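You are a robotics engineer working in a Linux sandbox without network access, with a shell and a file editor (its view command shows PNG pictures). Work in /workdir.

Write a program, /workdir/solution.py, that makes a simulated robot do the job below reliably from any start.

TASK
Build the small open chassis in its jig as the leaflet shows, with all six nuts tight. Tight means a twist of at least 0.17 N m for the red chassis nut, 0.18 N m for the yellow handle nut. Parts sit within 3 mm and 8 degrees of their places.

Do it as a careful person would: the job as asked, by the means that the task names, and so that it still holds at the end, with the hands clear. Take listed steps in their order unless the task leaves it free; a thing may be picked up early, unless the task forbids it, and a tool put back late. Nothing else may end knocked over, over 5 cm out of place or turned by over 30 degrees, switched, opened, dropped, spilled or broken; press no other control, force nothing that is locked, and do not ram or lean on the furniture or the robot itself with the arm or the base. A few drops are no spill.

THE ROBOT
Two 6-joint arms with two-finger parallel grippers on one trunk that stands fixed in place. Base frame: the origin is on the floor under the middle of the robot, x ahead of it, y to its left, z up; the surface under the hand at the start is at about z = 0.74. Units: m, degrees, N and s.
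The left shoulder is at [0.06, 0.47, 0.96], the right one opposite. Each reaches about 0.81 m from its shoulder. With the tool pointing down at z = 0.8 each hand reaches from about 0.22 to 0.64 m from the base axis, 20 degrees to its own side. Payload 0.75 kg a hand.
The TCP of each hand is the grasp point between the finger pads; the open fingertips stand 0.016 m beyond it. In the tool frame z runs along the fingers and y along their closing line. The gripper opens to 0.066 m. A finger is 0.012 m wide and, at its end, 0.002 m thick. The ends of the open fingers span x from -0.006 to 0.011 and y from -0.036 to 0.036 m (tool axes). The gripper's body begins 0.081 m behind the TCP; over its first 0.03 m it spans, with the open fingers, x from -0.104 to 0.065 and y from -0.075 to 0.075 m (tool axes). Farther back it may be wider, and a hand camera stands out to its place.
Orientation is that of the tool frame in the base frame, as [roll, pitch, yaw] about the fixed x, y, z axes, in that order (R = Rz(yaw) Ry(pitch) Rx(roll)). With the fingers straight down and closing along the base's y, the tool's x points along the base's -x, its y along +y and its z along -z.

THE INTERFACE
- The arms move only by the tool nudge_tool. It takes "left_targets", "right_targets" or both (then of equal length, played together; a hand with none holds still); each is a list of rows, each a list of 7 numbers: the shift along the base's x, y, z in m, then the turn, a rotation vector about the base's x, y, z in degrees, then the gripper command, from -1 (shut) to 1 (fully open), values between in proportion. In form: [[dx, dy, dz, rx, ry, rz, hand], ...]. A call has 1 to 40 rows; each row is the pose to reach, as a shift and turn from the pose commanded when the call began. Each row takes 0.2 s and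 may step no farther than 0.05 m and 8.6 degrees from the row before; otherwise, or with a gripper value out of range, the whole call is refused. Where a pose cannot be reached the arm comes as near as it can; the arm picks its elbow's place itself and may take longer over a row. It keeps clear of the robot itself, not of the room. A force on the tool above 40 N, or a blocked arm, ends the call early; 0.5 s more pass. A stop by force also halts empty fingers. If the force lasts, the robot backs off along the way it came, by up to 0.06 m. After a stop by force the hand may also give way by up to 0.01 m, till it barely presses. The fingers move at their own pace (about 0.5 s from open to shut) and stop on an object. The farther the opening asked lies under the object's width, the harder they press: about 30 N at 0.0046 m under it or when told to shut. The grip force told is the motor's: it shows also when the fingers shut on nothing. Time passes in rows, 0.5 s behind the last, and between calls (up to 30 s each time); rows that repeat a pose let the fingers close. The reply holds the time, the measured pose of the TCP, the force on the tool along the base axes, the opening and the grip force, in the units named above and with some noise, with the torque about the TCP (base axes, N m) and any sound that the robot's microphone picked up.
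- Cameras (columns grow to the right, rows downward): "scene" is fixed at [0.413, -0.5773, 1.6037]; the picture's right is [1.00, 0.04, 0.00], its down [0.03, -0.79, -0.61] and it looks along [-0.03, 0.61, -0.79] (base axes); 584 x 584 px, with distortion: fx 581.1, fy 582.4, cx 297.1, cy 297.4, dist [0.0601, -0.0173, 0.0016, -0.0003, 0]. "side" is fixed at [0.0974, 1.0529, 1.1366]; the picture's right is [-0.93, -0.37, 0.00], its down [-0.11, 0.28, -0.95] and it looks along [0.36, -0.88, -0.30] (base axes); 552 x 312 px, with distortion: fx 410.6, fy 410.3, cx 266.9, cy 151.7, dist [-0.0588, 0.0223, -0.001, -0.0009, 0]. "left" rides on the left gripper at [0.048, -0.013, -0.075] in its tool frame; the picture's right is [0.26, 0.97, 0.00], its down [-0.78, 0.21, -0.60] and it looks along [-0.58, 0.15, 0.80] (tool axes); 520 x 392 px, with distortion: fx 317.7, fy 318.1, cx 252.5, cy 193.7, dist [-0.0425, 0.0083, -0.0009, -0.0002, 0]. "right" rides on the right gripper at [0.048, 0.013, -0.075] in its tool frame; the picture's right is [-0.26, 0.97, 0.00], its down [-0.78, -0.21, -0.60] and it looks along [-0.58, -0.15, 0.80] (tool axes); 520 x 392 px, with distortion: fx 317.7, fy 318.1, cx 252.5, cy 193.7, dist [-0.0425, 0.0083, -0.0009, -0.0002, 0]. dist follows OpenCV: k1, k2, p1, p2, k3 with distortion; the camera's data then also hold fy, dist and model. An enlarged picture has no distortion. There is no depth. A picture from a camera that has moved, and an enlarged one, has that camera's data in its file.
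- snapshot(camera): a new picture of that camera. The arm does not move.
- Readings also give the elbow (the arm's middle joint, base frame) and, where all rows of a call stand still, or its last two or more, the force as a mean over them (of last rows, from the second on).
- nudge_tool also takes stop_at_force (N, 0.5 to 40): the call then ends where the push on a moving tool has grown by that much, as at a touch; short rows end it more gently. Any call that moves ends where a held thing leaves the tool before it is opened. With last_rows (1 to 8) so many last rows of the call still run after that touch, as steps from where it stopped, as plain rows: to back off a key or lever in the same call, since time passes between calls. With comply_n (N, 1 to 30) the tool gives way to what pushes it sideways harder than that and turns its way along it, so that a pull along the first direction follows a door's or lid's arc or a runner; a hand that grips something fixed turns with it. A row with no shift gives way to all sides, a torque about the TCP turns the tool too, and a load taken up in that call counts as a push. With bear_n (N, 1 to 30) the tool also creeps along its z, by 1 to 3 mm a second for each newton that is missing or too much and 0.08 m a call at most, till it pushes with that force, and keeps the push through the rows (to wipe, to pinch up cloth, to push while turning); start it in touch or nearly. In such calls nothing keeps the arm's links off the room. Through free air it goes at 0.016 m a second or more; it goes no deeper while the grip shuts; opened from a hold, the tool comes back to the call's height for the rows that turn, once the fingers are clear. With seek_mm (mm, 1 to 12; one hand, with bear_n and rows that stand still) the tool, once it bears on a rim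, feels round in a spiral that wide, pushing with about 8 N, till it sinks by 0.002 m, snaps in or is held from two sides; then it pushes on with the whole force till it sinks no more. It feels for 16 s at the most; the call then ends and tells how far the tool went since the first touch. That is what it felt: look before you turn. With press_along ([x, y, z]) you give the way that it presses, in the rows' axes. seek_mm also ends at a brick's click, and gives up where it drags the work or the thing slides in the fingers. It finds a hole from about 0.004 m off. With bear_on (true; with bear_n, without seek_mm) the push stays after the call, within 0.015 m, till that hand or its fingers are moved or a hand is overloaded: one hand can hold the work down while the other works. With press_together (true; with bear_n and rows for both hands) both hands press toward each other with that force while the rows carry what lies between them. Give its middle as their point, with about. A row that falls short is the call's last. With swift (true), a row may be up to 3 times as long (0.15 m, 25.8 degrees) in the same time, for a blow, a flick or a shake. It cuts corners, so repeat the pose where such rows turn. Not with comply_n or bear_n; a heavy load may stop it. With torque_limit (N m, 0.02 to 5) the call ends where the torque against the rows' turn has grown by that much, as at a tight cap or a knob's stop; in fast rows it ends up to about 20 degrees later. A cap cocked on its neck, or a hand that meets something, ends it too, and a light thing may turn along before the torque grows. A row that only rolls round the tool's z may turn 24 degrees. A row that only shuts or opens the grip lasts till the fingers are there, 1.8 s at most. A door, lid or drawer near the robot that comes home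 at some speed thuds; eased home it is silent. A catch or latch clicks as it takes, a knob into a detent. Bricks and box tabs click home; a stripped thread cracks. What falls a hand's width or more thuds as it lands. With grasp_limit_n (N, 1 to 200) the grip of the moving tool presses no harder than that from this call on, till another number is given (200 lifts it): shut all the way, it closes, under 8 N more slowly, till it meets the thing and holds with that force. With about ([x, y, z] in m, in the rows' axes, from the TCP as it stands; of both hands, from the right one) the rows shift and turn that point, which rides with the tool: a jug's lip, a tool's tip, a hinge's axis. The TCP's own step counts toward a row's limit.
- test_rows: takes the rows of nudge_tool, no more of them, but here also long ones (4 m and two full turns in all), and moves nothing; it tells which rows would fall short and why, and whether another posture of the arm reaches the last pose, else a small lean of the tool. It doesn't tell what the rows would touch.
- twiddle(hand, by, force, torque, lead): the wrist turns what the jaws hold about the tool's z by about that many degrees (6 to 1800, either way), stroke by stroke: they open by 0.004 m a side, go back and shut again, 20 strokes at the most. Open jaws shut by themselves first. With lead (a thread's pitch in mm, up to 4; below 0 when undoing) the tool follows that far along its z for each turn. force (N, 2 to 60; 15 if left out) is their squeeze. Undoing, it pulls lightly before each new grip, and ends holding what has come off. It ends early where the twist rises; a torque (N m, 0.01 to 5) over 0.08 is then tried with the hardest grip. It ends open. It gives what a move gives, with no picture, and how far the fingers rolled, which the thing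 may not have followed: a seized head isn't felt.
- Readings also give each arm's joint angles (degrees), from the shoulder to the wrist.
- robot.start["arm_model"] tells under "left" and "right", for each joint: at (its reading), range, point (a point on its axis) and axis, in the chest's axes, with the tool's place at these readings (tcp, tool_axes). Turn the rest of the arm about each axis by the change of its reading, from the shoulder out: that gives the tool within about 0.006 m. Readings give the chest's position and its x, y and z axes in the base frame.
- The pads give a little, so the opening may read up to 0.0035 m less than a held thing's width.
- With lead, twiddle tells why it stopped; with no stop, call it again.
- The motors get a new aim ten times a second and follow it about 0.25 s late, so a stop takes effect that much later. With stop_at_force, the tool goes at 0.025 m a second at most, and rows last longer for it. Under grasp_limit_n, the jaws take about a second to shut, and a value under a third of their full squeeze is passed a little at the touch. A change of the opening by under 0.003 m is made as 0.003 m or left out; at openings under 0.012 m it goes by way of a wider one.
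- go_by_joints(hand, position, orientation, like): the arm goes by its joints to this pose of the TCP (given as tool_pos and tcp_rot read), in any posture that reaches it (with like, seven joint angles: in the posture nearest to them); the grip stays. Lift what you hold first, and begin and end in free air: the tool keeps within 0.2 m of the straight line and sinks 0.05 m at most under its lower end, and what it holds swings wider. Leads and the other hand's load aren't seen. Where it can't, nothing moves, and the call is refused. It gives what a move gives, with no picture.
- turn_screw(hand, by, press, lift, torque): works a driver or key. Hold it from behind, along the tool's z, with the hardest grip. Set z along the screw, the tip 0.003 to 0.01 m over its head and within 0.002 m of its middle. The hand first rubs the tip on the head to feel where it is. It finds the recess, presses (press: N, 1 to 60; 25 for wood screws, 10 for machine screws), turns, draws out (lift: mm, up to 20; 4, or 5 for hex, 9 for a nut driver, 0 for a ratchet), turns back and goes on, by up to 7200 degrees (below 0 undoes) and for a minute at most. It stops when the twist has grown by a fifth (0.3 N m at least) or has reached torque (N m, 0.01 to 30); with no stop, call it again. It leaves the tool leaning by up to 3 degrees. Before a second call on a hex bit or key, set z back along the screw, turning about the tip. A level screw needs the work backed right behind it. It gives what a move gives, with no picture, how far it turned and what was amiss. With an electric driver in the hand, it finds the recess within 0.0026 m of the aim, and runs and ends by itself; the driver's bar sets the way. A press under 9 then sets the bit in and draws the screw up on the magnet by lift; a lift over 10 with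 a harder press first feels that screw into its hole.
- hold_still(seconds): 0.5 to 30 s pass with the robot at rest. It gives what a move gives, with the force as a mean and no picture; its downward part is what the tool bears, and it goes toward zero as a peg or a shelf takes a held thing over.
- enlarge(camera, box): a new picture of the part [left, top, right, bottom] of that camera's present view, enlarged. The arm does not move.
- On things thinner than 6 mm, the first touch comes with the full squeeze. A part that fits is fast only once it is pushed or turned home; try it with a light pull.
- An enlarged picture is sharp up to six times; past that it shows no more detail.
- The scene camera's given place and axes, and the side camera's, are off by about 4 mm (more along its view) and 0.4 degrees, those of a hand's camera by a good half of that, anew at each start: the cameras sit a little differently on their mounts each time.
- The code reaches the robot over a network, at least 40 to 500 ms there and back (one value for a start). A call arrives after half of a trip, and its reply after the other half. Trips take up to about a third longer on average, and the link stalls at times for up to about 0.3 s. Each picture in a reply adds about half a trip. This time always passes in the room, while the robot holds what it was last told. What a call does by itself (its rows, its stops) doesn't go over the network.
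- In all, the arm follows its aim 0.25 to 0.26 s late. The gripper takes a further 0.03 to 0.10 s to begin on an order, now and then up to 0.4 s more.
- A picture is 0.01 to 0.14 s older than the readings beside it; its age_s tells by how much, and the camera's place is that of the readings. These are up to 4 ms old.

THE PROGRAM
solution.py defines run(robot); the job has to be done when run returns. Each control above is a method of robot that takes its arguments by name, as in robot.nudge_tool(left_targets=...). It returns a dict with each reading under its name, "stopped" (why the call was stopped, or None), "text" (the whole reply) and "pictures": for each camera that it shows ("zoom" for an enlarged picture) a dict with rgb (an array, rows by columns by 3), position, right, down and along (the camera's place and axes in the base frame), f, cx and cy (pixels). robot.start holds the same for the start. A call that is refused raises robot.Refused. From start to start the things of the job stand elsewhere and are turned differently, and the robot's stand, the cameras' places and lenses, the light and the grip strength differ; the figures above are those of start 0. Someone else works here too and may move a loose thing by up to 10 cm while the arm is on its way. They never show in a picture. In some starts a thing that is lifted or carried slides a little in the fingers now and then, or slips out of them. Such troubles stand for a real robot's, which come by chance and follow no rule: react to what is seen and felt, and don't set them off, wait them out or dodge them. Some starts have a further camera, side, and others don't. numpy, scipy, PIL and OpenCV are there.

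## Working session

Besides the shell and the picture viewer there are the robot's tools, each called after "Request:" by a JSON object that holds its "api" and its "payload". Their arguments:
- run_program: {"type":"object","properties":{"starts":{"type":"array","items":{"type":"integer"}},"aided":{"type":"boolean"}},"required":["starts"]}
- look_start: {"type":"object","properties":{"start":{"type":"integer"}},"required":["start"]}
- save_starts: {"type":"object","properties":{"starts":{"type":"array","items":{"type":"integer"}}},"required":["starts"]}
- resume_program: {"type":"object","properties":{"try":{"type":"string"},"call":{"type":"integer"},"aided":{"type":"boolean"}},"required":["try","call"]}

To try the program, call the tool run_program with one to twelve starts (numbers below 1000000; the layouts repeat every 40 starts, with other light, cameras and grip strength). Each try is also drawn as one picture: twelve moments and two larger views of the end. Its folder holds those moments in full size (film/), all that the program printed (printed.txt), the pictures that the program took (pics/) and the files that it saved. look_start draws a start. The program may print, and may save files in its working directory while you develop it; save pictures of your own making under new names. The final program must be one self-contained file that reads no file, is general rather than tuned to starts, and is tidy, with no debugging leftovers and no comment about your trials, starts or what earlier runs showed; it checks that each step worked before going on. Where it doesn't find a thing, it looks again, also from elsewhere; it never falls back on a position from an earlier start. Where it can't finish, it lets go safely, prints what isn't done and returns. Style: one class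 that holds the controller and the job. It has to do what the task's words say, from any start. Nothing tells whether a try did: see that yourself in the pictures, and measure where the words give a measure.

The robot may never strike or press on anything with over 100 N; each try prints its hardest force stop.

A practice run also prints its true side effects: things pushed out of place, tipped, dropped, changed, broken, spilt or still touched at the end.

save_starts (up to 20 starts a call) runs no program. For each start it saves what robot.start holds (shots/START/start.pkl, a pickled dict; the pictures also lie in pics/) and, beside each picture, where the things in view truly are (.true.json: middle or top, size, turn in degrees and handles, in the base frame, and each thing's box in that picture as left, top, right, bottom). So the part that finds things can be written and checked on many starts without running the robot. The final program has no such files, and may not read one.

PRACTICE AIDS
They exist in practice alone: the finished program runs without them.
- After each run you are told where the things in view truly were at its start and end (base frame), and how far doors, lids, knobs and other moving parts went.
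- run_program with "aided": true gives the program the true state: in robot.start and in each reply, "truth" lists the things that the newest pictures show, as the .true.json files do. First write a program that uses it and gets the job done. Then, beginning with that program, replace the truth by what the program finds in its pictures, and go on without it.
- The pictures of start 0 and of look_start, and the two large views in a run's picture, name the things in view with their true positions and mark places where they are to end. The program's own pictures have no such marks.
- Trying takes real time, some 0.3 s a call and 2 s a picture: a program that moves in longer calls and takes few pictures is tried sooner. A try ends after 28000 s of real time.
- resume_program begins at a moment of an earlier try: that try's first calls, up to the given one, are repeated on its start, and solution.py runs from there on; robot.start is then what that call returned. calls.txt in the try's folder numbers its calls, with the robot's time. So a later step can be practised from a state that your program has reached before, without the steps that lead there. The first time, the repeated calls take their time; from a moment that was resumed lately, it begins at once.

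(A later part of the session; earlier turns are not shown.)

```bash
cd /workdir && cat src/a_geom.py src/b_shapes.py src/c_parts.py
```

```text
"""Builds the small open chassis in its jig with two soft arms that are guided by their cameras."""
import functools
import itertools
from types import SimpleNamespace as Record

import cv2
import numpy as np
from scipy.spatial.transform import Rotation

MM = 1e-3
DEG = np.pi / 180
EX, EY, EZ = np.eye(3)
HANDS = ("left", "right")


# ---------------------------------------------------------------- poses

def rot_x(a):
    c, s = np.cos(a), np.sin(a)
    return np.array([[1, 0, 0], [0, c, -s], [0, s, c]])


def rot_y(a):
    c, s = np.cos(a), np.sin(a)
    return np.array([[c, 0, s], [0, 1, 0], [-s, 0, c]])


def rot_z(a):
    c, s = np.cos(a), np.sin(a)
    return np.array([[c, -s, 0], [s, c, 0], [0, 0, 1]])


def pose(position=(0, 0, 0), rotation=None):
    result = np.eye(4)
    result[:3, 3] = position
    if rotation is not None:
        result[:3, :3] = rotation
    return result


def inverse(a):
    return np.linalg.inv(a)


def apply(a, points):
    return np.asarray(points) @ a[:3, :3].T + a[:3, 3]


def difference(a, b):
    """Shift and rotation vector, in world axes, that lead from pose b to pose a."""
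    return np.r_[a[:3, 3] - b[:3, 3], Rotation.from_matrix(a[:3, :3] @ b[:3, :3].T).as_rotvec()]


def moved(a, step):
    """Pose a after a shift and a turn about its own origin, both in world axes."""
    return pose(a[:3, 3] + step[:3], cv2.Rodrigues(np.asarray(step[3:], float))[0] @ a[:3, :3])


def raised(a, height):
    return pose(a[:3, 3] + EZ * height, a[:3, :3])


def between(a, b, share):
    return moved(a, difference(b, a) * share)


def yaw_of(a):
    return np.arctan2(a[1, 0], a[0, 0])


def tilt_of(a):
    return np.arccos(np.clip(a[2, 2], -1, 1))


def wrap(angle, period=2 * np.pi):
    return (angle + period / 2) % period - period / 2


def unit(v):
    return v / np.maximum(np.linalg.norm(v, axis=-1, keepdims=True), 1e-12)


def norm(v):
    return np.linalg.norm(v, axis=-1)


# ---------------------------------------------------------------- shapes (drawn in mm)
# A shape has edge samples, which are looked for in pictures, and convex solids, which hide and collide.

ANY, BLACK, RED, YELLOW, BLUE, ORANGE, WOOD, DARKER = range(8)
SIDES = 10


def new_shape():
    return Record(edges=[], solids=[])


def add_edge(shape, a, b, face1, face2, paint=ANY, radius=0.0, weight=1.0, spacing=1.0):
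    """A straight edge between two faces; with a radius, a to b is the axis of its rounding.
    With one normal for both faces it is a mark on a face, darker on the left of a to b."""
    a, b = np.asarray(a, float), np.asarray(b, float)
    count = max(1, int(round(norm(b - a) / spacing)))
    for share in (np.arange(count) + 0.5) / count:
        shape.edges.append(np.r_[a + share * (b - a), unit(b - a), face1, face2, radius, 0, paint, weight])


def add_solid(shape, outline, low, high, frame=np.eye(4)):
    """A convex prism over a counter-clockwise outline."""
    outline = np.asarray(outline, float)
    run = unit(np.roll(outline, -1, 0) - outline)
    normals = np.vstack([np.c_[run[:, 1], -run[:, 0], np.zeros(len(run))], EZ, -EZ])
    offsets = np.r_[(normals[:-2, :2] * outline).sum(1), high, -low]
    normals = normals @ frame[:3, :3].T
    planes = np.c_[normals, (offsets + normals @ frame[:3, 3]) * MM]
    corners = apply(frame, [[*p, z] for p in outline for z in (low, high)]) * MM
    shape.solids.append((planes[np.arange(SIDES) % len(planes)], corners))


def rectangle(x0, x1, y0, y1):
    return np.array([[x0, y0], [x1, y0], [x1, y1], [x0, y1]], float)


def ring(x, y, radius, count, phase=0.0):
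    angles = np.arange(count) * 2 * np.pi / count + phase
    return np.c_[x + radius * np.cos(angles), y + radius * np.sin(angles)]


def add_prism(shape, outline, low, high, paint=ANY, frame=np.eye(4), solid=True, skip=(), rim=(1, 1), uprights=1.0):
    """The edges of a sharp prism; rim weighs its lower and upper outline, skip names sides without edges."""
    outline, turn = np.asarray(outline, float), frame[:3, :3]
    run = unit(np.roll(outline, -1, 0) - outline)
    normals = np.c_[run[:, 1], -run[:, 0], np.zeros(len(run))] @ turn.T
    for i, (p, q) in enumerate(zip(outline, np.roll(outline, -1, 0))):
        for z, up, weight in ((low, -1, rim[0]), (high, 1, rim[1])):
            if weight and i not in skip:
                add_edge(shape, *apply(frame, [[*p, z], [*q, z]]), normals[i], up * turn[:, 2], paint, weight=weight)
        if uprights and i not in skip and (i - 1) % len(outline) not in skip:
            add_edge(shape, *apply(frame, [[*p, low], [*p, high]]), normals[i - 1], normals[i], paint, weight=uprights)
    if solid:
        add_solid(shape, outline, low, high, frame)


def add_mark(shape, outline, z, up=1, weight=1.0, paint=DARKER):
    """The rim of a dark hole in a level face."""
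    outline = outline[::up]
    for p, q in zip(outline, np.roll(outline, -1, 0)):
        add_edge(shape, [*p, z], [*q, z], EZ * up, EZ * up, paint, weight=weight)


def add_hole(shape, x, radius, low, high):
    for z, up in ((low, -1), (high, 1)):
        add_mark(shape, ring(x, 0, radius * 1.0086, 24), z, up, weight=1.5)


def add_flanks(shape, x, radius, low, high, paint=ANY, weight=1.0):
    """The two outlines of an upright cylinder."""
    for z in np.linspace(low + 0.5, high - 0.5, int(high - low)):
        for side in (-1, 1):
            shape.edges.append(np.r_[x, 0, z, EZ, EX, EX, radius, side, paint, weight])
    add_solid(shape, ring(x, 0, radius, 8), low, high)


def add_stud(shape, x, radius, low, high, chamfer):
    add_flanks(shape, x, radius, low, high - chamfer)
    add_prism(shape, ring(x, 0, radius - chamfer, 12), high - chamfer, high, rim=(0, 1), uprights=0, solid=False)


def add_rounded_block(shape, half_x, half_y, low, high, corner, bevel, paint, foot=0.3):
    """A block with rounded upright corners and a rounded upper edge."""
    arcs = []
    for k, (sx, sy) in enumerate(((1, 1), (-1, 1), (-1, -1), (1, -1))):
        centre = np.array([sx * (half_x - corner), sy * (half_y - corner), 0])
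        arcs += [(centre, rot_z((k + t) * 90 * DEG)[:, 0]) for t in np.linspace(0, 1, 4)]
        add_edge(shape, centre + EZ * low, centre + EZ * (high - bevel), arcs[-4][1], arcs[-1][1], paint, corner, 0.7)
    for (c1, n1), (c2, n2) in zip(arcs, arcs[1:] + arcs[:1]):
        inner, top = corner - bevel, EZ * (high - bevel)
        add_edge(shape, c1 + n1 * inner + top, c2 + n2 * inner + top, unit(n1 + n2), EZ, paint, bevel)
        add_edge(shape, c1 + n1 * corner + EZ * low, c2 + n2 * corner + EZ * low, unit(n1 + n2), -EZ, paint, weight=foot)
    cut = 0.6 * corner
    outline = [[half_x, half_y - cut], [half_x - cut, half_y], [cut - half_x, half_y], [-half_x, half_y - cut]]
    add_solid(shape, np.vstack([outline, np.negative(outline)]), low, high - 0.3 * bevel)


def add_wedge(shape, near, far, edges=True):
    """A black taper between two level rectangles, each given as x0, x1, y0, y1, z."""
    a, b = (np.c_[rectangle(*end[:4]), [end[4]] * 4] for end in (near, far))
    sides = unit(np.cross(np.roll(a, -1, 0) - a, b - a))
    sides *= np.sign(((a - (a + b).mean(0) / 2) * sides).sum(1))[:, None]
    up = EZ * np.sign(near[4] - far[4])
    for i in range(4 * edges):
        add_edge(shape, a[i], b[i], sides[i - 1], sides[i], BLACK, spacing=0.5)
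        add_edge(shape, a[i], a[(i + 1) % 4], sides[i], up, BLACK, spacing=0.25)
    planes = np.c_[np.vstack([sides, up, -up]), np.r_[(sides * a).sum(1), up @ a[0], -up @ b[0]] * MM]
    shape.solids.append((planes[np.arange(SIDES) % 6], np.stack([a, b], 1).reshape(-1, 3) * MM))


def edge_cloud(hulls, spacing):
    """Points along the edges of prisms whose corners are listed in pairs, one from each end."""
    points = []
    for hull in hulls:
        for a, b in zip(np.vstack([hull[::2], hull]), np.vstack([hull[1::2], np.roll(hull, 2, 0)])):
            points.append(np.linspace(a, b, int(norm(b - a) / spacing) + 2))
    points = np.vstack(points)
    return points[np.unique((points / MM / 1.5).round(), axis=0, return_index=True)[1]]


def finish(shape, spacing=4 * MM):
    """Packs a drawn shape into arrays in metres."""
    rows = np.array(shape.edges).reshape(-1, 16)
    corners = np.vstack([c for _, c in shape.solids])
    middles = np.array([c.mean(0) for _, c in shape.solids])
    return Record(point=rows[:, :3] * MM, tangent=rows[:, 3:6], face1=rows[:, 6:9], face2=rows[:, 9:12],
                  radius=rows[:, 12] * MM, side=rows[:, 13], paint=rows[:, 14].astype(int), weight=rows[:, 15],
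                  planes=np.array([p for p, _ in shape.solids]), middles=middles,
                  cloud=edge_cloud([c for _, c in shape.solids], spacing),
                  reaches=np.array([norm(c - m).max() for (_, c), m in zip(shape.solids, middles)]),
                  low=corners.min(0), high=corners.max(0))


# ---------------------------------------------------------------- the kit (mm; a part's origin is under its middle)

JIG_TOP, FOOT_TOP, STUD_TOP, RAIL, POST_TOP, UPRIGHT, COLLAR = 7.4, 14.3, 67.0, 20.0, 102.8, 60.0, 4.0


def draw_jig():
    shape = new_shape()
    add_rounded_block(shape, 90, 125, 0, JIG_TOP, 8, 1, WOOD)
    for x, y in itertools.product((-60, 60), (-90, 90)):
        add_prism(shape, rectangle(x - 16.4, x + 16.4, y - 16.4, y + 16.4), JIG_TOP, JIG_TOP + 5, solid=False,
                  rim=(0.5, 0.7), uprights=0.5)
        add_solid(shape, rectangle(x - 16.4, x + 16.4, y - 16.4, y + 16.4), 0, JIG_TOP + 4.4)
    for y in (-114, 114):
        add_mark(shape, ring(0, y, 4.5, 24), JIG_TOP + 0.5, paint=ANY)
    return finish(shape)


def draw_foot():
    shape = new_shape()
    add_rounded_block(shape, 12, 12, 2.8, FOOT_TOP, 2, 1.3, ANY, foot=1.0)
    add_rounded_block(shape, 12, 12, 0, 2.8, 2, 0.01, BLACK)
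    add_stud(shape, 0, 2.97, FOOT_TOP, STUD_TOP, 0.9)
    return finish(shape)


def draw_rail(half):
    shape = new_shape()
    add_prism(shape, rectangle(20 - half, half - 20, -10, 10), 0, RAIL, BLACK, skip=(1, 3), rim=(0.3, 0.7))
    for k in (-1, 1):
        add_prism(shape, rectangle(*sorted((k * (half - 20), k * half)), -10, 10), 0, RAIL, rim=(0.5, 1))
        add_hole(shape, k * (half - 10), 3.3, 0, RAIL)
    return shape


def draw_long_rail():
    shape = draw_rail(100)
    for x in (-35, 35):
        add_stud(shape, x, 2.35, RAIL, 29.7, 0.8)
    return finish(shape)


def draw_cross_rail():
    shape = draw_rail(70)
    add_stud(shape, 0, 2.4, RAIL, POST_TOP, 0.8)
    for k in (-1, 1):
        add_prism(shape, rectangle(*sorted((k * 10.3, k * 13)), -9.4, 9.4), RAIL, 26.5, rim=(0.3, 0.3), uprights=0.3)
    return finish(shape)


def draw_upright():
    shape = new_shape()
    turns = [rot_z(k * 90 * DEG) for k in range(4)]
    quarter = np.array([[10, -9], [10, -3.5], [2.8, -1], [2.8, 1], [10, 3.5], [10, 9]])
    add_prism(shape, np.vstack([quarter @ turn[:2, :2].T for turn in turns]), 0, UPRIGHT, solid=False, rim=(0.3, 1.5),
              uprights=0.3)
    for turn in turns:
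        add_solid(shape, [[1, 2.8], [2.8, 1], [10, 3.5], [10, 9], [9, 10], [3.5, 10]], 0, UPRIGHT, pose(rotation=turn))
    add_solid(shape, rectangle(-4, 4, -4, 4), 0, UPRIGHT)
    bore = np.array([[2.87, -1.43], [2.87, 1.43]])
    add_mark(shape, np.vstack([bore @ turn[:2, :2].T for turn in turns]), UPRIGHT, weight=1.5)
    return finish(shape)


def draw_carrier():
    shape = new_shape()
    add_prism(shape, rectangle(-70, 70, -9, 9), 0, 9, BLUE, rim=(0.7, 1))
    for k in (-1, 1):
        add_hole(shape, k * 60, 3.1, 0, 9)
        add_prism(shape, ring(k * 38, 0, 3.5, 6), 9, 16, rim=(0.5, 0.5), uprights=0.5)
    return finish(shape)


def draw_handle():
    shape = new_shape()
    for k in (-1, 1):
        add_prism(shape, rectangle(*sorted((k * 79, k * 101)), -10, 10), 0, 10, ORANGE, skip=(2 + k,), rim=(0.7, 1))
        add_hole(shape, k * 90, 3.45, 0, 10)
        add_prism(shape, rectangle(*sorted((k * 64, k * 79)), -8, 8), 0, 10, ORANGE, skip=(1, 3), rim=(0.7, 0.7))
        slope = pose([k * 48.3, 0, 17.6], rot_y(k * np.arctan2(25.2, 31.9)))
        add_prism(shape, rectangle(-20.3, 20.3, -8, 8), -5, 5, ORANGE, slope, skip=(1, 3), rim=(0.1, 0.1))
    add_prism(shape, rectangle(-32.4, 32.4, -8, 8), 25.2, 35.2, ORANGE, skip=(1, 3), rim=(0.3, 0.3))
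    return finish(shape)


def draw_nut(radius, height, paint):
    shape = new_shape()
    add_prism(shape, ring(0, 0, radius, 48), COLLAR, height, paint, solid=False, rim=(0.7, 1), uprights=0)
    add_flanks(shape, 0, radius + 0.3, COLLAR, height, paint, 0.5)
    add_flanks(shape, 0, 5, 0, COLLAR, paint, 0.3)
    add_hole(shape, 0, 3.3, 0, height)
    return finish(shape)


def draw_leaflet():
    shape = new_shape()
    add_prism(shape, rectangle(0, 302, -212, 212), -3, 0, frame=pose(rotation=rot_y(-60 * DEG)), rim=(0, 1), uprights=0)
    add_solid(shape, [[2, 0], [190, 0], [153, 260]], -212, 212, pose(rotation=rot_x(90 * DEG)))
    return finish(shape, 8 * MM)


def draw_bench():
    """The table and the wall behind it, round the jig that is screwed to it."""
    shape = new_shape()
    add_solid(shape, rectangle(-232, 312, -1200, 1200), -100, 0)
    add_solid(shape, rectangle(305, 500, -1200, 1200), -100, 1000)
    return finish(shape, 1.0)


def draw_stand():
    """The plate that carries the arms, in the base frame."""
    shape = new_shape()
    add_solid(shape, rectangle(-200, 172, -620, 620), 600, 842)
    return finish(shape, 1.0)


SHAPES = dict(leaflet=draw_leaflet(), bench=draw_bench(), stand=draw_stand(),
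              jig=draw_jig(), foot=draw_foot(), long=draw_long_rail(), cross=draw_cross_rail(), upright=draw_upright(),
              carrier=draw_carrier(), handle=draw_handle(), red=draw_nut(11.6, 15, RED), yellow=draw_nut(14.5, 15.8, YELLOW))


def new_body(kind, where):
    return Record(kind=kind, shape=SHAPES[kind], pose=where, place=None, tight=False)


def new_hold(width, tip, spots=(0,), yaws=(0,), cost=0.0):
    """A way to hold a part: over a width, with the fingertips at the height tip, at one of the spots along it."""
    return Record(width=width * MM, tip=tip * MM, spots=np.array(spots) * MM, yaws=np.array(yaws) * DEG, cost=cost)


def new_kind(name, title, paint, core, turns, holds, holes, pegs, seat, meet, places, yaw=0, rolls=(90,)):
    """core: the height of a point amid its paint. turns: in how many ways it looks the same. Its holes meet what
    they go over at the height meet and end at seat; its pegs take later parts; its places are in the jig's frame.
    Its rests are the ways it can lie, upright first and then rolled about its length."""
    rests = []
    for roll in (0, *rolls):
        turned = pose(rotation=rot_x(roll * DEG))
        turned[:3, 3] = -apply(turned, EZ * core * MM) * [1, 1, 0] - EZ * apply(turned, SHAPES[name].cloud)[:, 2].min()
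        rests.append(Record(pose=turned, turns=1 if roll % 180 else turns))
    return Record(title=title, paint=paint, core=EZ * core * MM, turns=turns, holds=holds, rests=rests, nut=turns > 4,
                  lever=max(holes[-1], 15 * (turns == 4)) * MM,
                  holes=np.outer(holes, EX) * MM, pegs=np.outer(pegs, EX) * MM, depth=(meet - seat) * MM,
                  places=[pose(np.array([x, y, seat]) * MM, rot_z(yaw * DEG)) for x, y in places])


CORNERS = [(60, 90), (60, -90), (-60, 90), (-60, -90)]
ENDS = [(0, 90), (0, -90)]
ROUND = range(0, 180, 15)
FOOT_SEAT = 8.25
LONG_SEAT = FOOT_SEAT + FOOT_TOP
CROSS_SEAT, STUD_TIP, POST_TIP = LONG_SEAT + RAIL, FOOT_SEAT + STUD_TOP, LONG_SEAT + RAIL + POST_TOP
FRAME_TOP = CROSS_SEAT + RAIL
HANDLE_SEAT = FRAME_TOP + UPRIGHT
SHELVES = [("foot", LONG_SEAT), ("long", CROSS_SEAT), ("cross", FRAME_TOP), ("carrier", CROSS_SEAT + 9), ("red", FRAME_TOP + 15)]
KINDS = {name: new_kind(name, *facts) for name, facts in dict(
    foot=("foot", ANY, 7, 4, [new_hold(24, 7.5), new_hold(6, 25, yaws=range(0, 90, 15), cost=1.0)], [0], [0],
          FOOT_SEAT, JIG_TOP + 4, CORNERS),
    long=("long rail", BLACK, 10, 2, [new_hold(20, 6, range(-90, 91, 15)), new_hold(5, 21, (-35, 35), ROUND, 9)],
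          [-90, 90], [-35, 35], LONG_SEAT, STUD_TIP, [(60, 0), (-60, 0)], 90),
    cross=("cross rail", BLACK, 10, 2, [new_hold(20, 6, range(-60, 61, 10)), new_hold(5, 40, (0,), ROUND, 5)],
           [-60, 60], [0], CROSS_SEAT, STUD_TIP, ENDS),
    red=("red nut", RED, 9, 24, [new_hold(24, 6)], [0], [], FRAME_TOP, STUD_TIP, CORNERS, 0, (90, 30, 180)),
    carrier=("board carrier", BLUE, 4.5, 2, [new_hold(18, 2.5, range(-60, 61, 10)), new_hold(6.5, 9.5, (-38, 38), ROUND, 4)],
             [-60, 60], [], CROSS_SEAT, LONG_SEAT + 29.7, [(0, 35), (0, -35)], 0, (90, 130, 180)),
    upright=("upright", ANY, 30, 4, [new_hold(20, 44)], [0], [], FRAME_TOP, POST_TIP, ENDS),
    handle=("handle", ORANGE, 30, 2, [new_hold(16, 24, range(-24, 25, 8))], [-90, 90], [],
            HANDLE_SEAT, POST_TIP, [(0, 0)], 90, (90, 180)),
    yellow=("yellow nut", YELLOW, 9, 24, [new_hold(30, 6)], [0], [], HANDLE_SEAT + 10, POST_TIP, ENDS, 0, (90, 23, 180))).items()}


def like_turns(name):
    """The turns about its upright axis that leave a part looking the same."""
    return np.array([pose(rotation=rot_z(2 * np.pi * k / KINDS[name].turns)) for k in range(KINDS[name].turns)])


def core_of(part):
    return apply(part.pose, KINDS[part.kind].core)
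```

```bash
cd /workdir && cat src/d_vision.py src/d_vision2.py
```

```text
# ---------------------------------------------------------------- looking at edges
# A view is a picture with a pinhole lens; its eye holds the camera's pose (x right, y down, z ahead),
# and its screens are the parts of the robot as they stood when it was taken.

def project(view, points):
    local = apply(inverse(view.eye.pose), points)
    depth = np.maximum(local[..., 2], 1e-3)
    return local[..., :2] / depth[..., None] * view.f + view.centre, depth


def in_picture(view, pixels, border=0):
    size = np.array(view.rgb.shape[1::-1])
    return ((pixels >= border) & (pixels <= size - 1 - border)).all(-1)


def world_solids(bodies):
    """Planes, middles and sizes of the bodies' solids; a body's blur is how much larger it is taken to be."""
    planes, middles, reaches = [], [], []
    for body in bodies:
        normals = body.shape.planes[..., :3] @ body.pose[:3, :3].T
        grow = getattr(body, "blur", -0.3 * MM)
        planes.append(np.dstack([normals, body.shape.planes[..., 3] + normals @ body.pose[:3, 3] + grow]))
        middles.append(apply(body.pose, body.shape.middles))
        reaches.append(body.shape.reaches + 2 * max(grow, 0))
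    return np.vstack(planes), np.vstack(middles), np.concatenate(reaches)


def hidden(points, origin, solids):
    """Which points a solid hides from the origin; one that holds the origin hides nothing."""
    planes, middles, reaches = solids
    rays = points - origin
    length = norm(rays)
    ahead = unit(rays) @ (middles - origin).T
    near = (norm(middles - origin) ** 2 - ahead ** 2 < reaches ** 2) & (ahead > -reaches)
    ray, solid = np.nonzero(near & (ahead - reaches < length[:, None]))
    rate = np.einsum("nkj,nj->nk", planes[solid, :, :3], rays[ray])
    rate[np.abs(rate) < 1e-12] = 1e-12
    share = (planes[..., 3] - planes[..., :3] @ origin)[solid] / rate
    enter = np.where(rate < 0, share, 0).max(1)
    leave = np.where(rate > 0, share, 1).min(1)
    result = np.zeros(len(points), bool)
    result[ray[(enter > 0) & (enter < np.minimum(leave, 1))]] = True
    return result


def outline_points(shape, origin, pick):
    """Where the picked edge samples show from an origin in the shape's frame, and to which side their paint lies."""
    point, tangent, face1, face2 = shape.point[pick], shape.tangent[pick], shape.face1[pick], shape.face2[pick]
    radius, side = shape.radius[pick], shape.side[pick]
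    sight = unit(origin - point)
    facing1, facing2 = (sight * face1).sum(1), (sight * face2).sum(1)
    across = unit(np.cross(tangent, sight))
    mark = (face1 * face2).sum(1) > 0.9999
    middle = unit(face1 + face2)
    outward = across * np.where(side != 0, side, np.where(mark, 1, np.sign((across * middle).sum(1))))[:, None]
    crease = (np.minimum(facing1, facing2) > 0) & ~mark
    shown = (np.maximum(facing1, facing2) > np.where(mark, 0.15, 0.03)) | (side != 0)
    point = point + radius[:, None] * np.where(crease[:, None], middle, outward)
    weight = shape.weight[pick] * np.where(crease & (radius > 0.5 * MM), 0.15, 1.0)
    weight = weight * np.where(crease & (shape.paint[pick] == BLACK), 0.2, 1.0)
    return point, outward, shown, crease, weight


def visible_samples(view, body, solids, spacing=3.0):
    """The body's edge samples that the view should show, thinned to about one in so many pixels."""
    shape, origin = body.shape, view.eye.pose[:3, 3]
    scale = view.f * MM / max(norm(origin - body.pose[:3, 3]), 0.05)
    share = min(1.0, scale / spacing)
    pick = np.nonzero((np.arange(len(shape.point)) * 0.618034) % 1 < share)[0]
    local, outward, shown, crease, weight = outline_points(shape, apply(inverse(body.pose), origin), pick)
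    world = apply(body.pose, local)
    pixels, depth = project(view, world)
    keep = np.nonzero(shown & (depth > 0.02) & in_picture(view, pixels, 4))[0]
    if solids is not None and len(keep):
        keep = keep[~hidden(world[keep], origin, solids)]
    ahead = project(view, world[keep] + 0.1 * MM * shape.tangent[pick[keep]] @ body.pose[:3, :3].T)[0]
    aside = project(view, world[keep] + 0.1 * MM * outward[keep] @ body.pose[:3, :3].T)[0]
    run = unit(ahead - pixels[keep])
    normal = np.c_[run[:, 1], -run[:, 0]]
    normal *= np.where(((aside - pixels[keep]) * normal).sum(1) < 0, -1, 1)[:, None]
    return Record(view=view, body=body, pick=pick[keep], local=local[keep], pixels=pixels[keep], normal=normal,
                  paint=shape.paint[pick[keep]], crease=crease[keep], weight=weight[keep], scale=view.f / depth[keep])


def paint_match(paint, rgb):
    """How well colours (0 to 255, last axis) fit a paint, from 0 to 1."""
    r, g, b = np.moveaxis(rgb + 8.0, -1, 0)
    if paint == RED:
        value = np.minimum(r / g - 1.5, (b / g - 0.68) * 4)
    elif paint == YELLOW:
        value = np.minimum(g / b - 1.55, (g / r - 0.62) * 5)
    elif paint == BLUE:
        value = b / r - 1.45
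    elif paint == ORANGE:
        value = np.minimum(np.minimum(r / g - 1.3, g / b - 1.05), (0.7 - g / r) * 5) * 1.5
    elif paint == WOOD:
        value = np.minimum((r / b - 1.1) * 3, np.minimum((g / r - 0.72) * 5, 2.2 - r / b))
    elif paint == BLACK:
        value = (75 - np.maximum(np.maximum(r, g), b)) / 60
    else:
        return np.ones(rgb.shape[:-1], np.float32)
    return np.clip(value / 0.35, 0, 1)


def find_steps(samples, reach, count=4):
    """Searches across each sample for steps in colour; adds their offsets (pixels) and their merits."""
    half = int(np.ceil(reach)) + 3
    offsets = np.arange(-half, half + 1)
    spots = (samples.pixels[:, None] + offsets[:, None] * samples.normal[:, None]).astype(np.float32)
    run = samples.normal[:, None, ::-1].astype(np.float32) * np.float32([1.2, -1.2])
    colour = sum(cv2.remap(samples.view.smooth, spots + k * run, None, cv2.INTER_LINEAR, borderMode=cv2.BORDER_REPLICATE)
                 for k in (-1, 0, 1)) / 3
    slope = norm(colour[:, 2:] - colour[:, :-2])
    before, middle, after = slope[:, 1:-3], slope[:, 2:-2], slope[:, 3:-1]
    inner, outer = colour[:, 1:-5], colour[:, 5:-1]
    contrast = np.maximum(middle - samples.view.grain, 0) / (25 + colour[:, 3:-3].mean(-1))
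    merit = contrast ** 2 / (contrast ** 2 + 0.1 ** 2) * (middle >= before) * (middle > after)
    for paint in np.unique(samples.paint[samples.paint != ANY]):
        rows = samples.paint == paint
        inside, outside = inner[rows], outer[rows]
        if paint == DARKER:
            fit = inside.sum(-1) < outside.sum(-1)
        else:
            beyond = paint_match(paint, outside)
            if paint == BLACK:
                beyond = inside.sum(-1) > outside.sum(-1)
            fit = paint_match(paint, inside) * np.where(samples.crease[rows, None], beyond, 1 - 0.7 * beyond)
        merit[rows] *= 0.03 + 0.97 * fit
    place = offsets[3:-3] + np.clip(0.5 * (after - before) / np.maximum(2 * middle - before - after, 1e-6), -0.5, 0.5)
    best = np.argsort(-merit, axis=1)[:, :count]
    samples.offset = np.take_along_axis(place, best, 1)
    samples.merit = np.take_along_axis(merit, best, 1)


def match_steps(samples, spread):
    """Soft match of samples to their steps: misfit (pixels), trust in it, and the samples' world points."""
    world = apply(samples.body.pose, samples.local)
    slid = ((project(samples.view, world)[0] - samples.pixels) * samples.normal).sum(1)
    gaps = samples.offset - slid[:, None]
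    odds = samples.merit * np.exp(-0.5 * (gaps / spread[:, None]) ** 2)
    total = odds.sum(1)
    return (odds * gaps).sum(1) / (total + 1e-12), total / (total + 0.2), world


def fit_edges(views, bodies, priors, others=(), start=3 * MM, spacing=3.0):
    """Moves bodies and eyes till the bodies' edges lie on those in the views.

    priors: (thing, expected pose, its covariance) for each body or eye that may move; others only hide things.
    Leaves on each of these its covariance, and on each body the share and number of samples that were found."""
    slot = {id(thing): 6 * k for k, (thing, _, _) in enumerate(priors)}
    width = start
    while True:
        last = width < 0.3 * MM
        screens = [world_solids([*bodies, *others, *view.screens]) for view in views]
        sets = [visible_samples(view, body, solids, spacing if width < 1.5 * MM else 2 * spacing)
                for view, solids in zip(views, screens) for body in bodies]
        sets = [s for s in sets if len(s.pick)]
        for samples in sets:
            find_steps(samples, np.clip(2.5 * width * samples.scale.mean(), 3, 70))
        for shrink in (1.0, 0.85, 0.7, 0.6, 0.5):
            matrix, vector = np.zeros((6 * len(priors),) * 2), np.zeros(6 * len(priors))
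            for thing, expected, covariance in priors:
                span = slice(slot[id(thing)], slot[id(thing)] + 6)
                matrix[span, span] = np.linalg.inv(covariance)
                vector[span] = matrix[span, span] @ difference(expected, thing.pose)
            for samples in sets:
                spread = np.maximum(width * shrink * samples.scale, 0.8)
                samples.misfit, samples.trust, world = match_steps(samples, spread)
                eye = samples.view.eye
                tilt = (samples.normal * (samples.pixels - samples.view.centre)).sum(1) / samples.view.f
                push = (np.c_[samples.normal, -tilt] * samples.scale[:, None]) @ eye.pose[:3, :3].T
                free = [(thing, sign) for thing, sign in ((samples.body, 1), (eye, -1)) if id(thing) in slot]
                if not free:
                    continue
                rows = np.hstack([sign * np.c_[push, np.cross(world - thing.pose[:3, 3], push)] for thing, sign in free])
                index = np.concatenate([slot[id(thing)] + np.arange(6) for thing, _ in free])
                weight = samples.weight * samples.trust / (spread ** 2 + (0.25 * MM * samples.scale) ** 2)
                matrix[np.ix_(index, index)] += rows.T @ (rows * weight[:, None])
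                vector[index] += rows.T @ (weight * samples.misfit)
            step = np.linalg.solve(matrix, vector)
            for thing, _, _ in priors:
                thing.pose = moved(thing.pose, step[slot[id(thing)]:slot[id(thing)] + 6])
        if last:
            break
        width *= 0.5
    covariance = np.linalg.inv(matrix)
    for thing, _, _ in priors:
        span = slice(slot[id(thing)], slot[id(thing)] + 6)
        thing.covariance = covariance[span, span]
    for thing in [*bodies, *(v.eye for v in views)]:
        own = [s for s in sets if thing is s.body or thing is s.view.eye]
        thing.seen = sum((s.weight * s.trust).sum() for s in own)
        thing.match = thing.seen / (sum(s.weight.sum() for s in own) + 5)
    return sets


def make_view(picture, eye, screens):
    rgb = np.ascontiguousarray(picture["rgb"][..., :3])
    smooth = cv2.GaussianBlur(rgb.astype(np.float32), (0, 0), 0.7)
    grain = 1.2 * np.median(norm(smooth[::4, 2::2] - smooth[::4, :-2:2]))
    return Record(rgb=rgb, smooth=smooth, grain=grain, eye=eye, screens=screens, f=picture["f"],
                  centre=np.array([picture["cx"], picture["cy"]]))


def camera_pose(picture):
    axes = np.array([picture["right"], picture["down"], picture["along"]], float).T
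    return pose(picture["position"], Rotation.from_matrix(axes).as_matrix())


def aim_roughly(view, body, span):
    """Turns the view's eye by the picture shift, up to span at the body, that lays most of its edges on edges."""
    samples = visible_samples(view, body, None, 4)
    if len(samples.pick) < 10:
        return
    reach = int(span * samples.scale.mean())
    slopes = cv2.Sobel(view.smooth, -1, 1, 0), cv2.Sobel(view.smooth, -1, 0, 1)
    sector = np.round(np.arctan2(samples.normal[:, 1], samples.normal[:, 0]) / np.pi * 8).astype(int) % 8
    votes = np.zeros((2 * reach + 1,) * 2, np.float32)
    for k in range(8):
        edges = np.pad(cv2.GaussianBlur(edge_strength(view.smooth, slopes, k * np.pi / 8), (0, 0), 2.0), reach)
        for (u, v), weight in zip(samples.pixels[sector == k].round().astype(int), samples.weight[sector == k]):
            votes += weight * edges[v:v + 2 * reach + 1, u:u + 2 * reach + 1]
    down, right = (np.array(np.unravel_index(votes.argmax(), votes.shape)) - reach) / view.f
    view.eye.pose = moved(view.eye.pose, np.r_[0, 0, 0, view.eye.pose[:3, :3] @ [down, -right, 0]])


def edge_strength(image, slopes, angle):
    """From 0 to 1, how clearly the image steps along the given direction."""
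    c, s = np.float32(np.cos(angle)), np.float32(np.sin(angle))
    along, across = norm(slopes[0] * c + slopes[1] * s), norm(slopes[1] * c - slopes[0] * s)
    contrast = np.maximum(along - across, 0) / (25 + image.mean(-1))
    return contrast / (contrast + 0.5)


def plan_view(view, height, xs, ys):
    """The view laid flat on a level plane; rows run along xs, columns along ys. Also tells which cells it holds."""
    points = np.stack(np.broadcast_arrays(xs[:, None], ys[None], height), -1)
    pixels, depth = project(view, points)
    image = cv2.remap(view.smooth, pixels.astype(np.float32), None, cv2.INTER_LINEAR, borderMode=cv2.BORDER_REPLICATE)
    return image, in_picture(view, pixels) & (depth > 0.02)


def box_corners(body):
    return apply(body.pose, list(itertools.product(*zip(body.shape.low, body.shape.high))))


def on_table(shift, turn, height=1e-5, tilt=1e-5):
    """The covariance of a pose that is free mainly in the table's plane."""
    return np.diag([shift, shift, height, tilt, tilt, turn]) ** 2


def in_space(shift, turn):
    return on_table(shift, turn, shift, turn)


# ---------------------------------------------------------------- searching for parts

def search_maps(view, scale):
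    """Sharp and blunt maps of the view's edges in eight directions, maps of its paints, and hints where to search."""
    def widened(image, size):
        size = 2 * max(1, int(round(size * scale))) + 1
        return cv2.dilate(image.astype(np.float32), cv2.getStructuringElement(cv2.MORPH_ELLIPSE, (size, size)))
    slopes = cv2.Sobel(view.smooth, -1, 1, 0), cv2.Sobel(view.smooth, -1, 0, 1)
    edges = np.array([edge_strength(view.smooth, slopes, k * np.pi / 8) for k in range(8)])
    paints = np.array([paint_match(paint, view.smooth) for paint in range(8)], np.float32)
    hints = [widened(paint, 3 * MM) > 0.5 for paint in paints]
    busy = cv2.GaussianBlur(edges.max(0), (0, 0), 8 * MM * scale)
    hints[ANY] = busy > 0.07 + np.percentile(busy, 15)
    return Record(sharp=np.array([cv2.GaussianBlur(e, (0, 0), 0.4 * MM * scale) for e in edges]), paints=paints, hints=hints,
                  blunt=np.array([cv2.GaussianBlur(widened(e, MM), (0, 0), 0.7 * MM * scale) for e in edges]))


def boundless(view):
    """The same view as if its picture had no border."""
    return Record(eye=view.eye, f=view.f, centre=view.centre + 5000, rgb=np.broadcast_to(0, (10000, 10000)))


def template_scores(view, edges, paints, body, shifts):
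    """How well the body's edges and paints fit maps of the view, for each shift of it."""
    scale = view.f * MM / norm(view.eye.pose[:3, 3] - body.pose[:3, 3])
    samples = visible_samples(boundless(view), body, world_solids([body]), scale * len(body.shape.point) / 200)
    height, width = view.rgb.shape[:2]
    local = apply(inverse(view.eye.pose) @ body.pose, samples.local).T.astype(np.float32)
    x, y, z = local[:, None] + (shifts @ view.eye.pose[:3, :3]).T.astype(np.float32)[..., None]
    u, v = (a / z * np.float32(view.f) + np.float32(centre + 0.5) for a, centre in zip((x, y), view.centre))
    inside = (u > 8) & (u < width - 8) & (v > 8) & (v < height - 8)
    index = np.where(inside, v.astype(np.int32) * width + u.astype(np.int32), 8 * width + 8)
    sector = np.round(np.arctan2(samples.normal[:, 1], samples.normal[:, 0]) / np.pi * 8).astype(int) % 8
    inward = np.round(-samples.normal * min(2.5 * scale, 7)).astype(int) @ [1, width]
    paint = paints.take(index + (samples.paint * height * width + inward))
    fits = edges.take(index + sector * height * width) * (0.1 + 0.9 * paint) * inside
    return fits @ samples.weight / (samples.weight.sum() + 2)


def level_grid(xs, ys):
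    x, y = np.meshgrid(xs, ys)
    return np.c_[x.ravel(), y.ravel(), np.zeros(x.size)]


def yaw_step(part):
    """The turn about its core that moves a part's far end by a millimetre."""
    return MM / norm((apply(part.pose, part.shape.cloud) - core_of(part))[:, :2]).max()


def snap(view, maps, part, span, swing):
    """Shifts a part by up to span and turns it till its end has moved by up to swing, to where it fits the view best."""
    steps, centre, options = np.arange(-span, span + MM / 2, MM), pose(core_of(part)), []
    shifts = level_grid(steps, steps)
    for yaw in np.arange(-swing, swing + MM / 2, 1.5 * MM) / MM * yaw_step(part):
        turned = centre @ pose(rotation=rot_z(yaw)) @ inverse(centre) @ part.pose
        scores = template_scores(view, maps.sharp, maps.paints, new_body(part.kind, turned), shifts)
        options.append((scores.max(), pose(shifts[scores.argmax()]) @ turned))
    part.pose = max(options, key=lambda option: option[0])[1]


def search(view, maps, name, rest, spots, solids, count):
    """The likeliest poses of a part that lies in a resting pose with its core over one of the spots."""
    cores = spots + apply(rest.pose, KINDS[name].core)
    pixels = project(view, cores)[0]
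    keep = np.nonzero(in_picture(view, pixels, 4))[0]
    keep = keep[maps.hints[KINDS[name].paint][tuple(pixels[keep, ::-1].astype(int).T)]]
    spots = spots[keep[~hidden(cores[keep], view.eye.pose[:3, 3], solids)]]
    yaws = np.arange(0, 2 * np.pi / rest.turns, 3.5 * yaw_step(new_body(name, rest.pose)))
    scores, tiles = np.zeros((len(spots), len(yaws))), np.floor(spots[:, :2] / 0.11) @ [1, 100]
    for tile in np.unique(tiles):
        middle = spots[tiles == tile].mean(0)
        for k, yaw in enumerate(yaws):
            body = new_body(name, pose(middle, rot_z(yaw)) @ rest.pose)
            scores[tiles == tile, k] = template_scores(view, maps.blunt, maps.paints, body, spots[tiles == tile] - middle)
    found, best = [], scores.max(1)
    while len(found) < count and best.max(initial=0) > 0.33:
        k = best.argmax()
        found.append(new_body(name, pose(spots[k], rot_z(yaws[scores[k].argmax()])) @ rest.pose))
        snap(view, maps, found[-1], 12 * MM, 10.5 * MM)
        best[norm(spots - spots[k]) < 0.018] = 0
    return found


def agreement(views, part, others, doubt=2 * MM):
    """How well a part matches in all the views that should show it, each of which may be a little off."""
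    seen, weight = 0.0, 10.0
    for view in views:
        if in_picture(view, project(view, box_corners(part))[0]).any():
            twin = new_body(part.kind, part.pose)
            sets = fit_edges([view], [twin], [(twin, part.pose, on_table(doubt, 1.5 * DEG))], others, doubt)
            seen, weight = seen + twin.seen, weight + sum(samples.weight.sum() for samples in sets)
    return seen / weight
```

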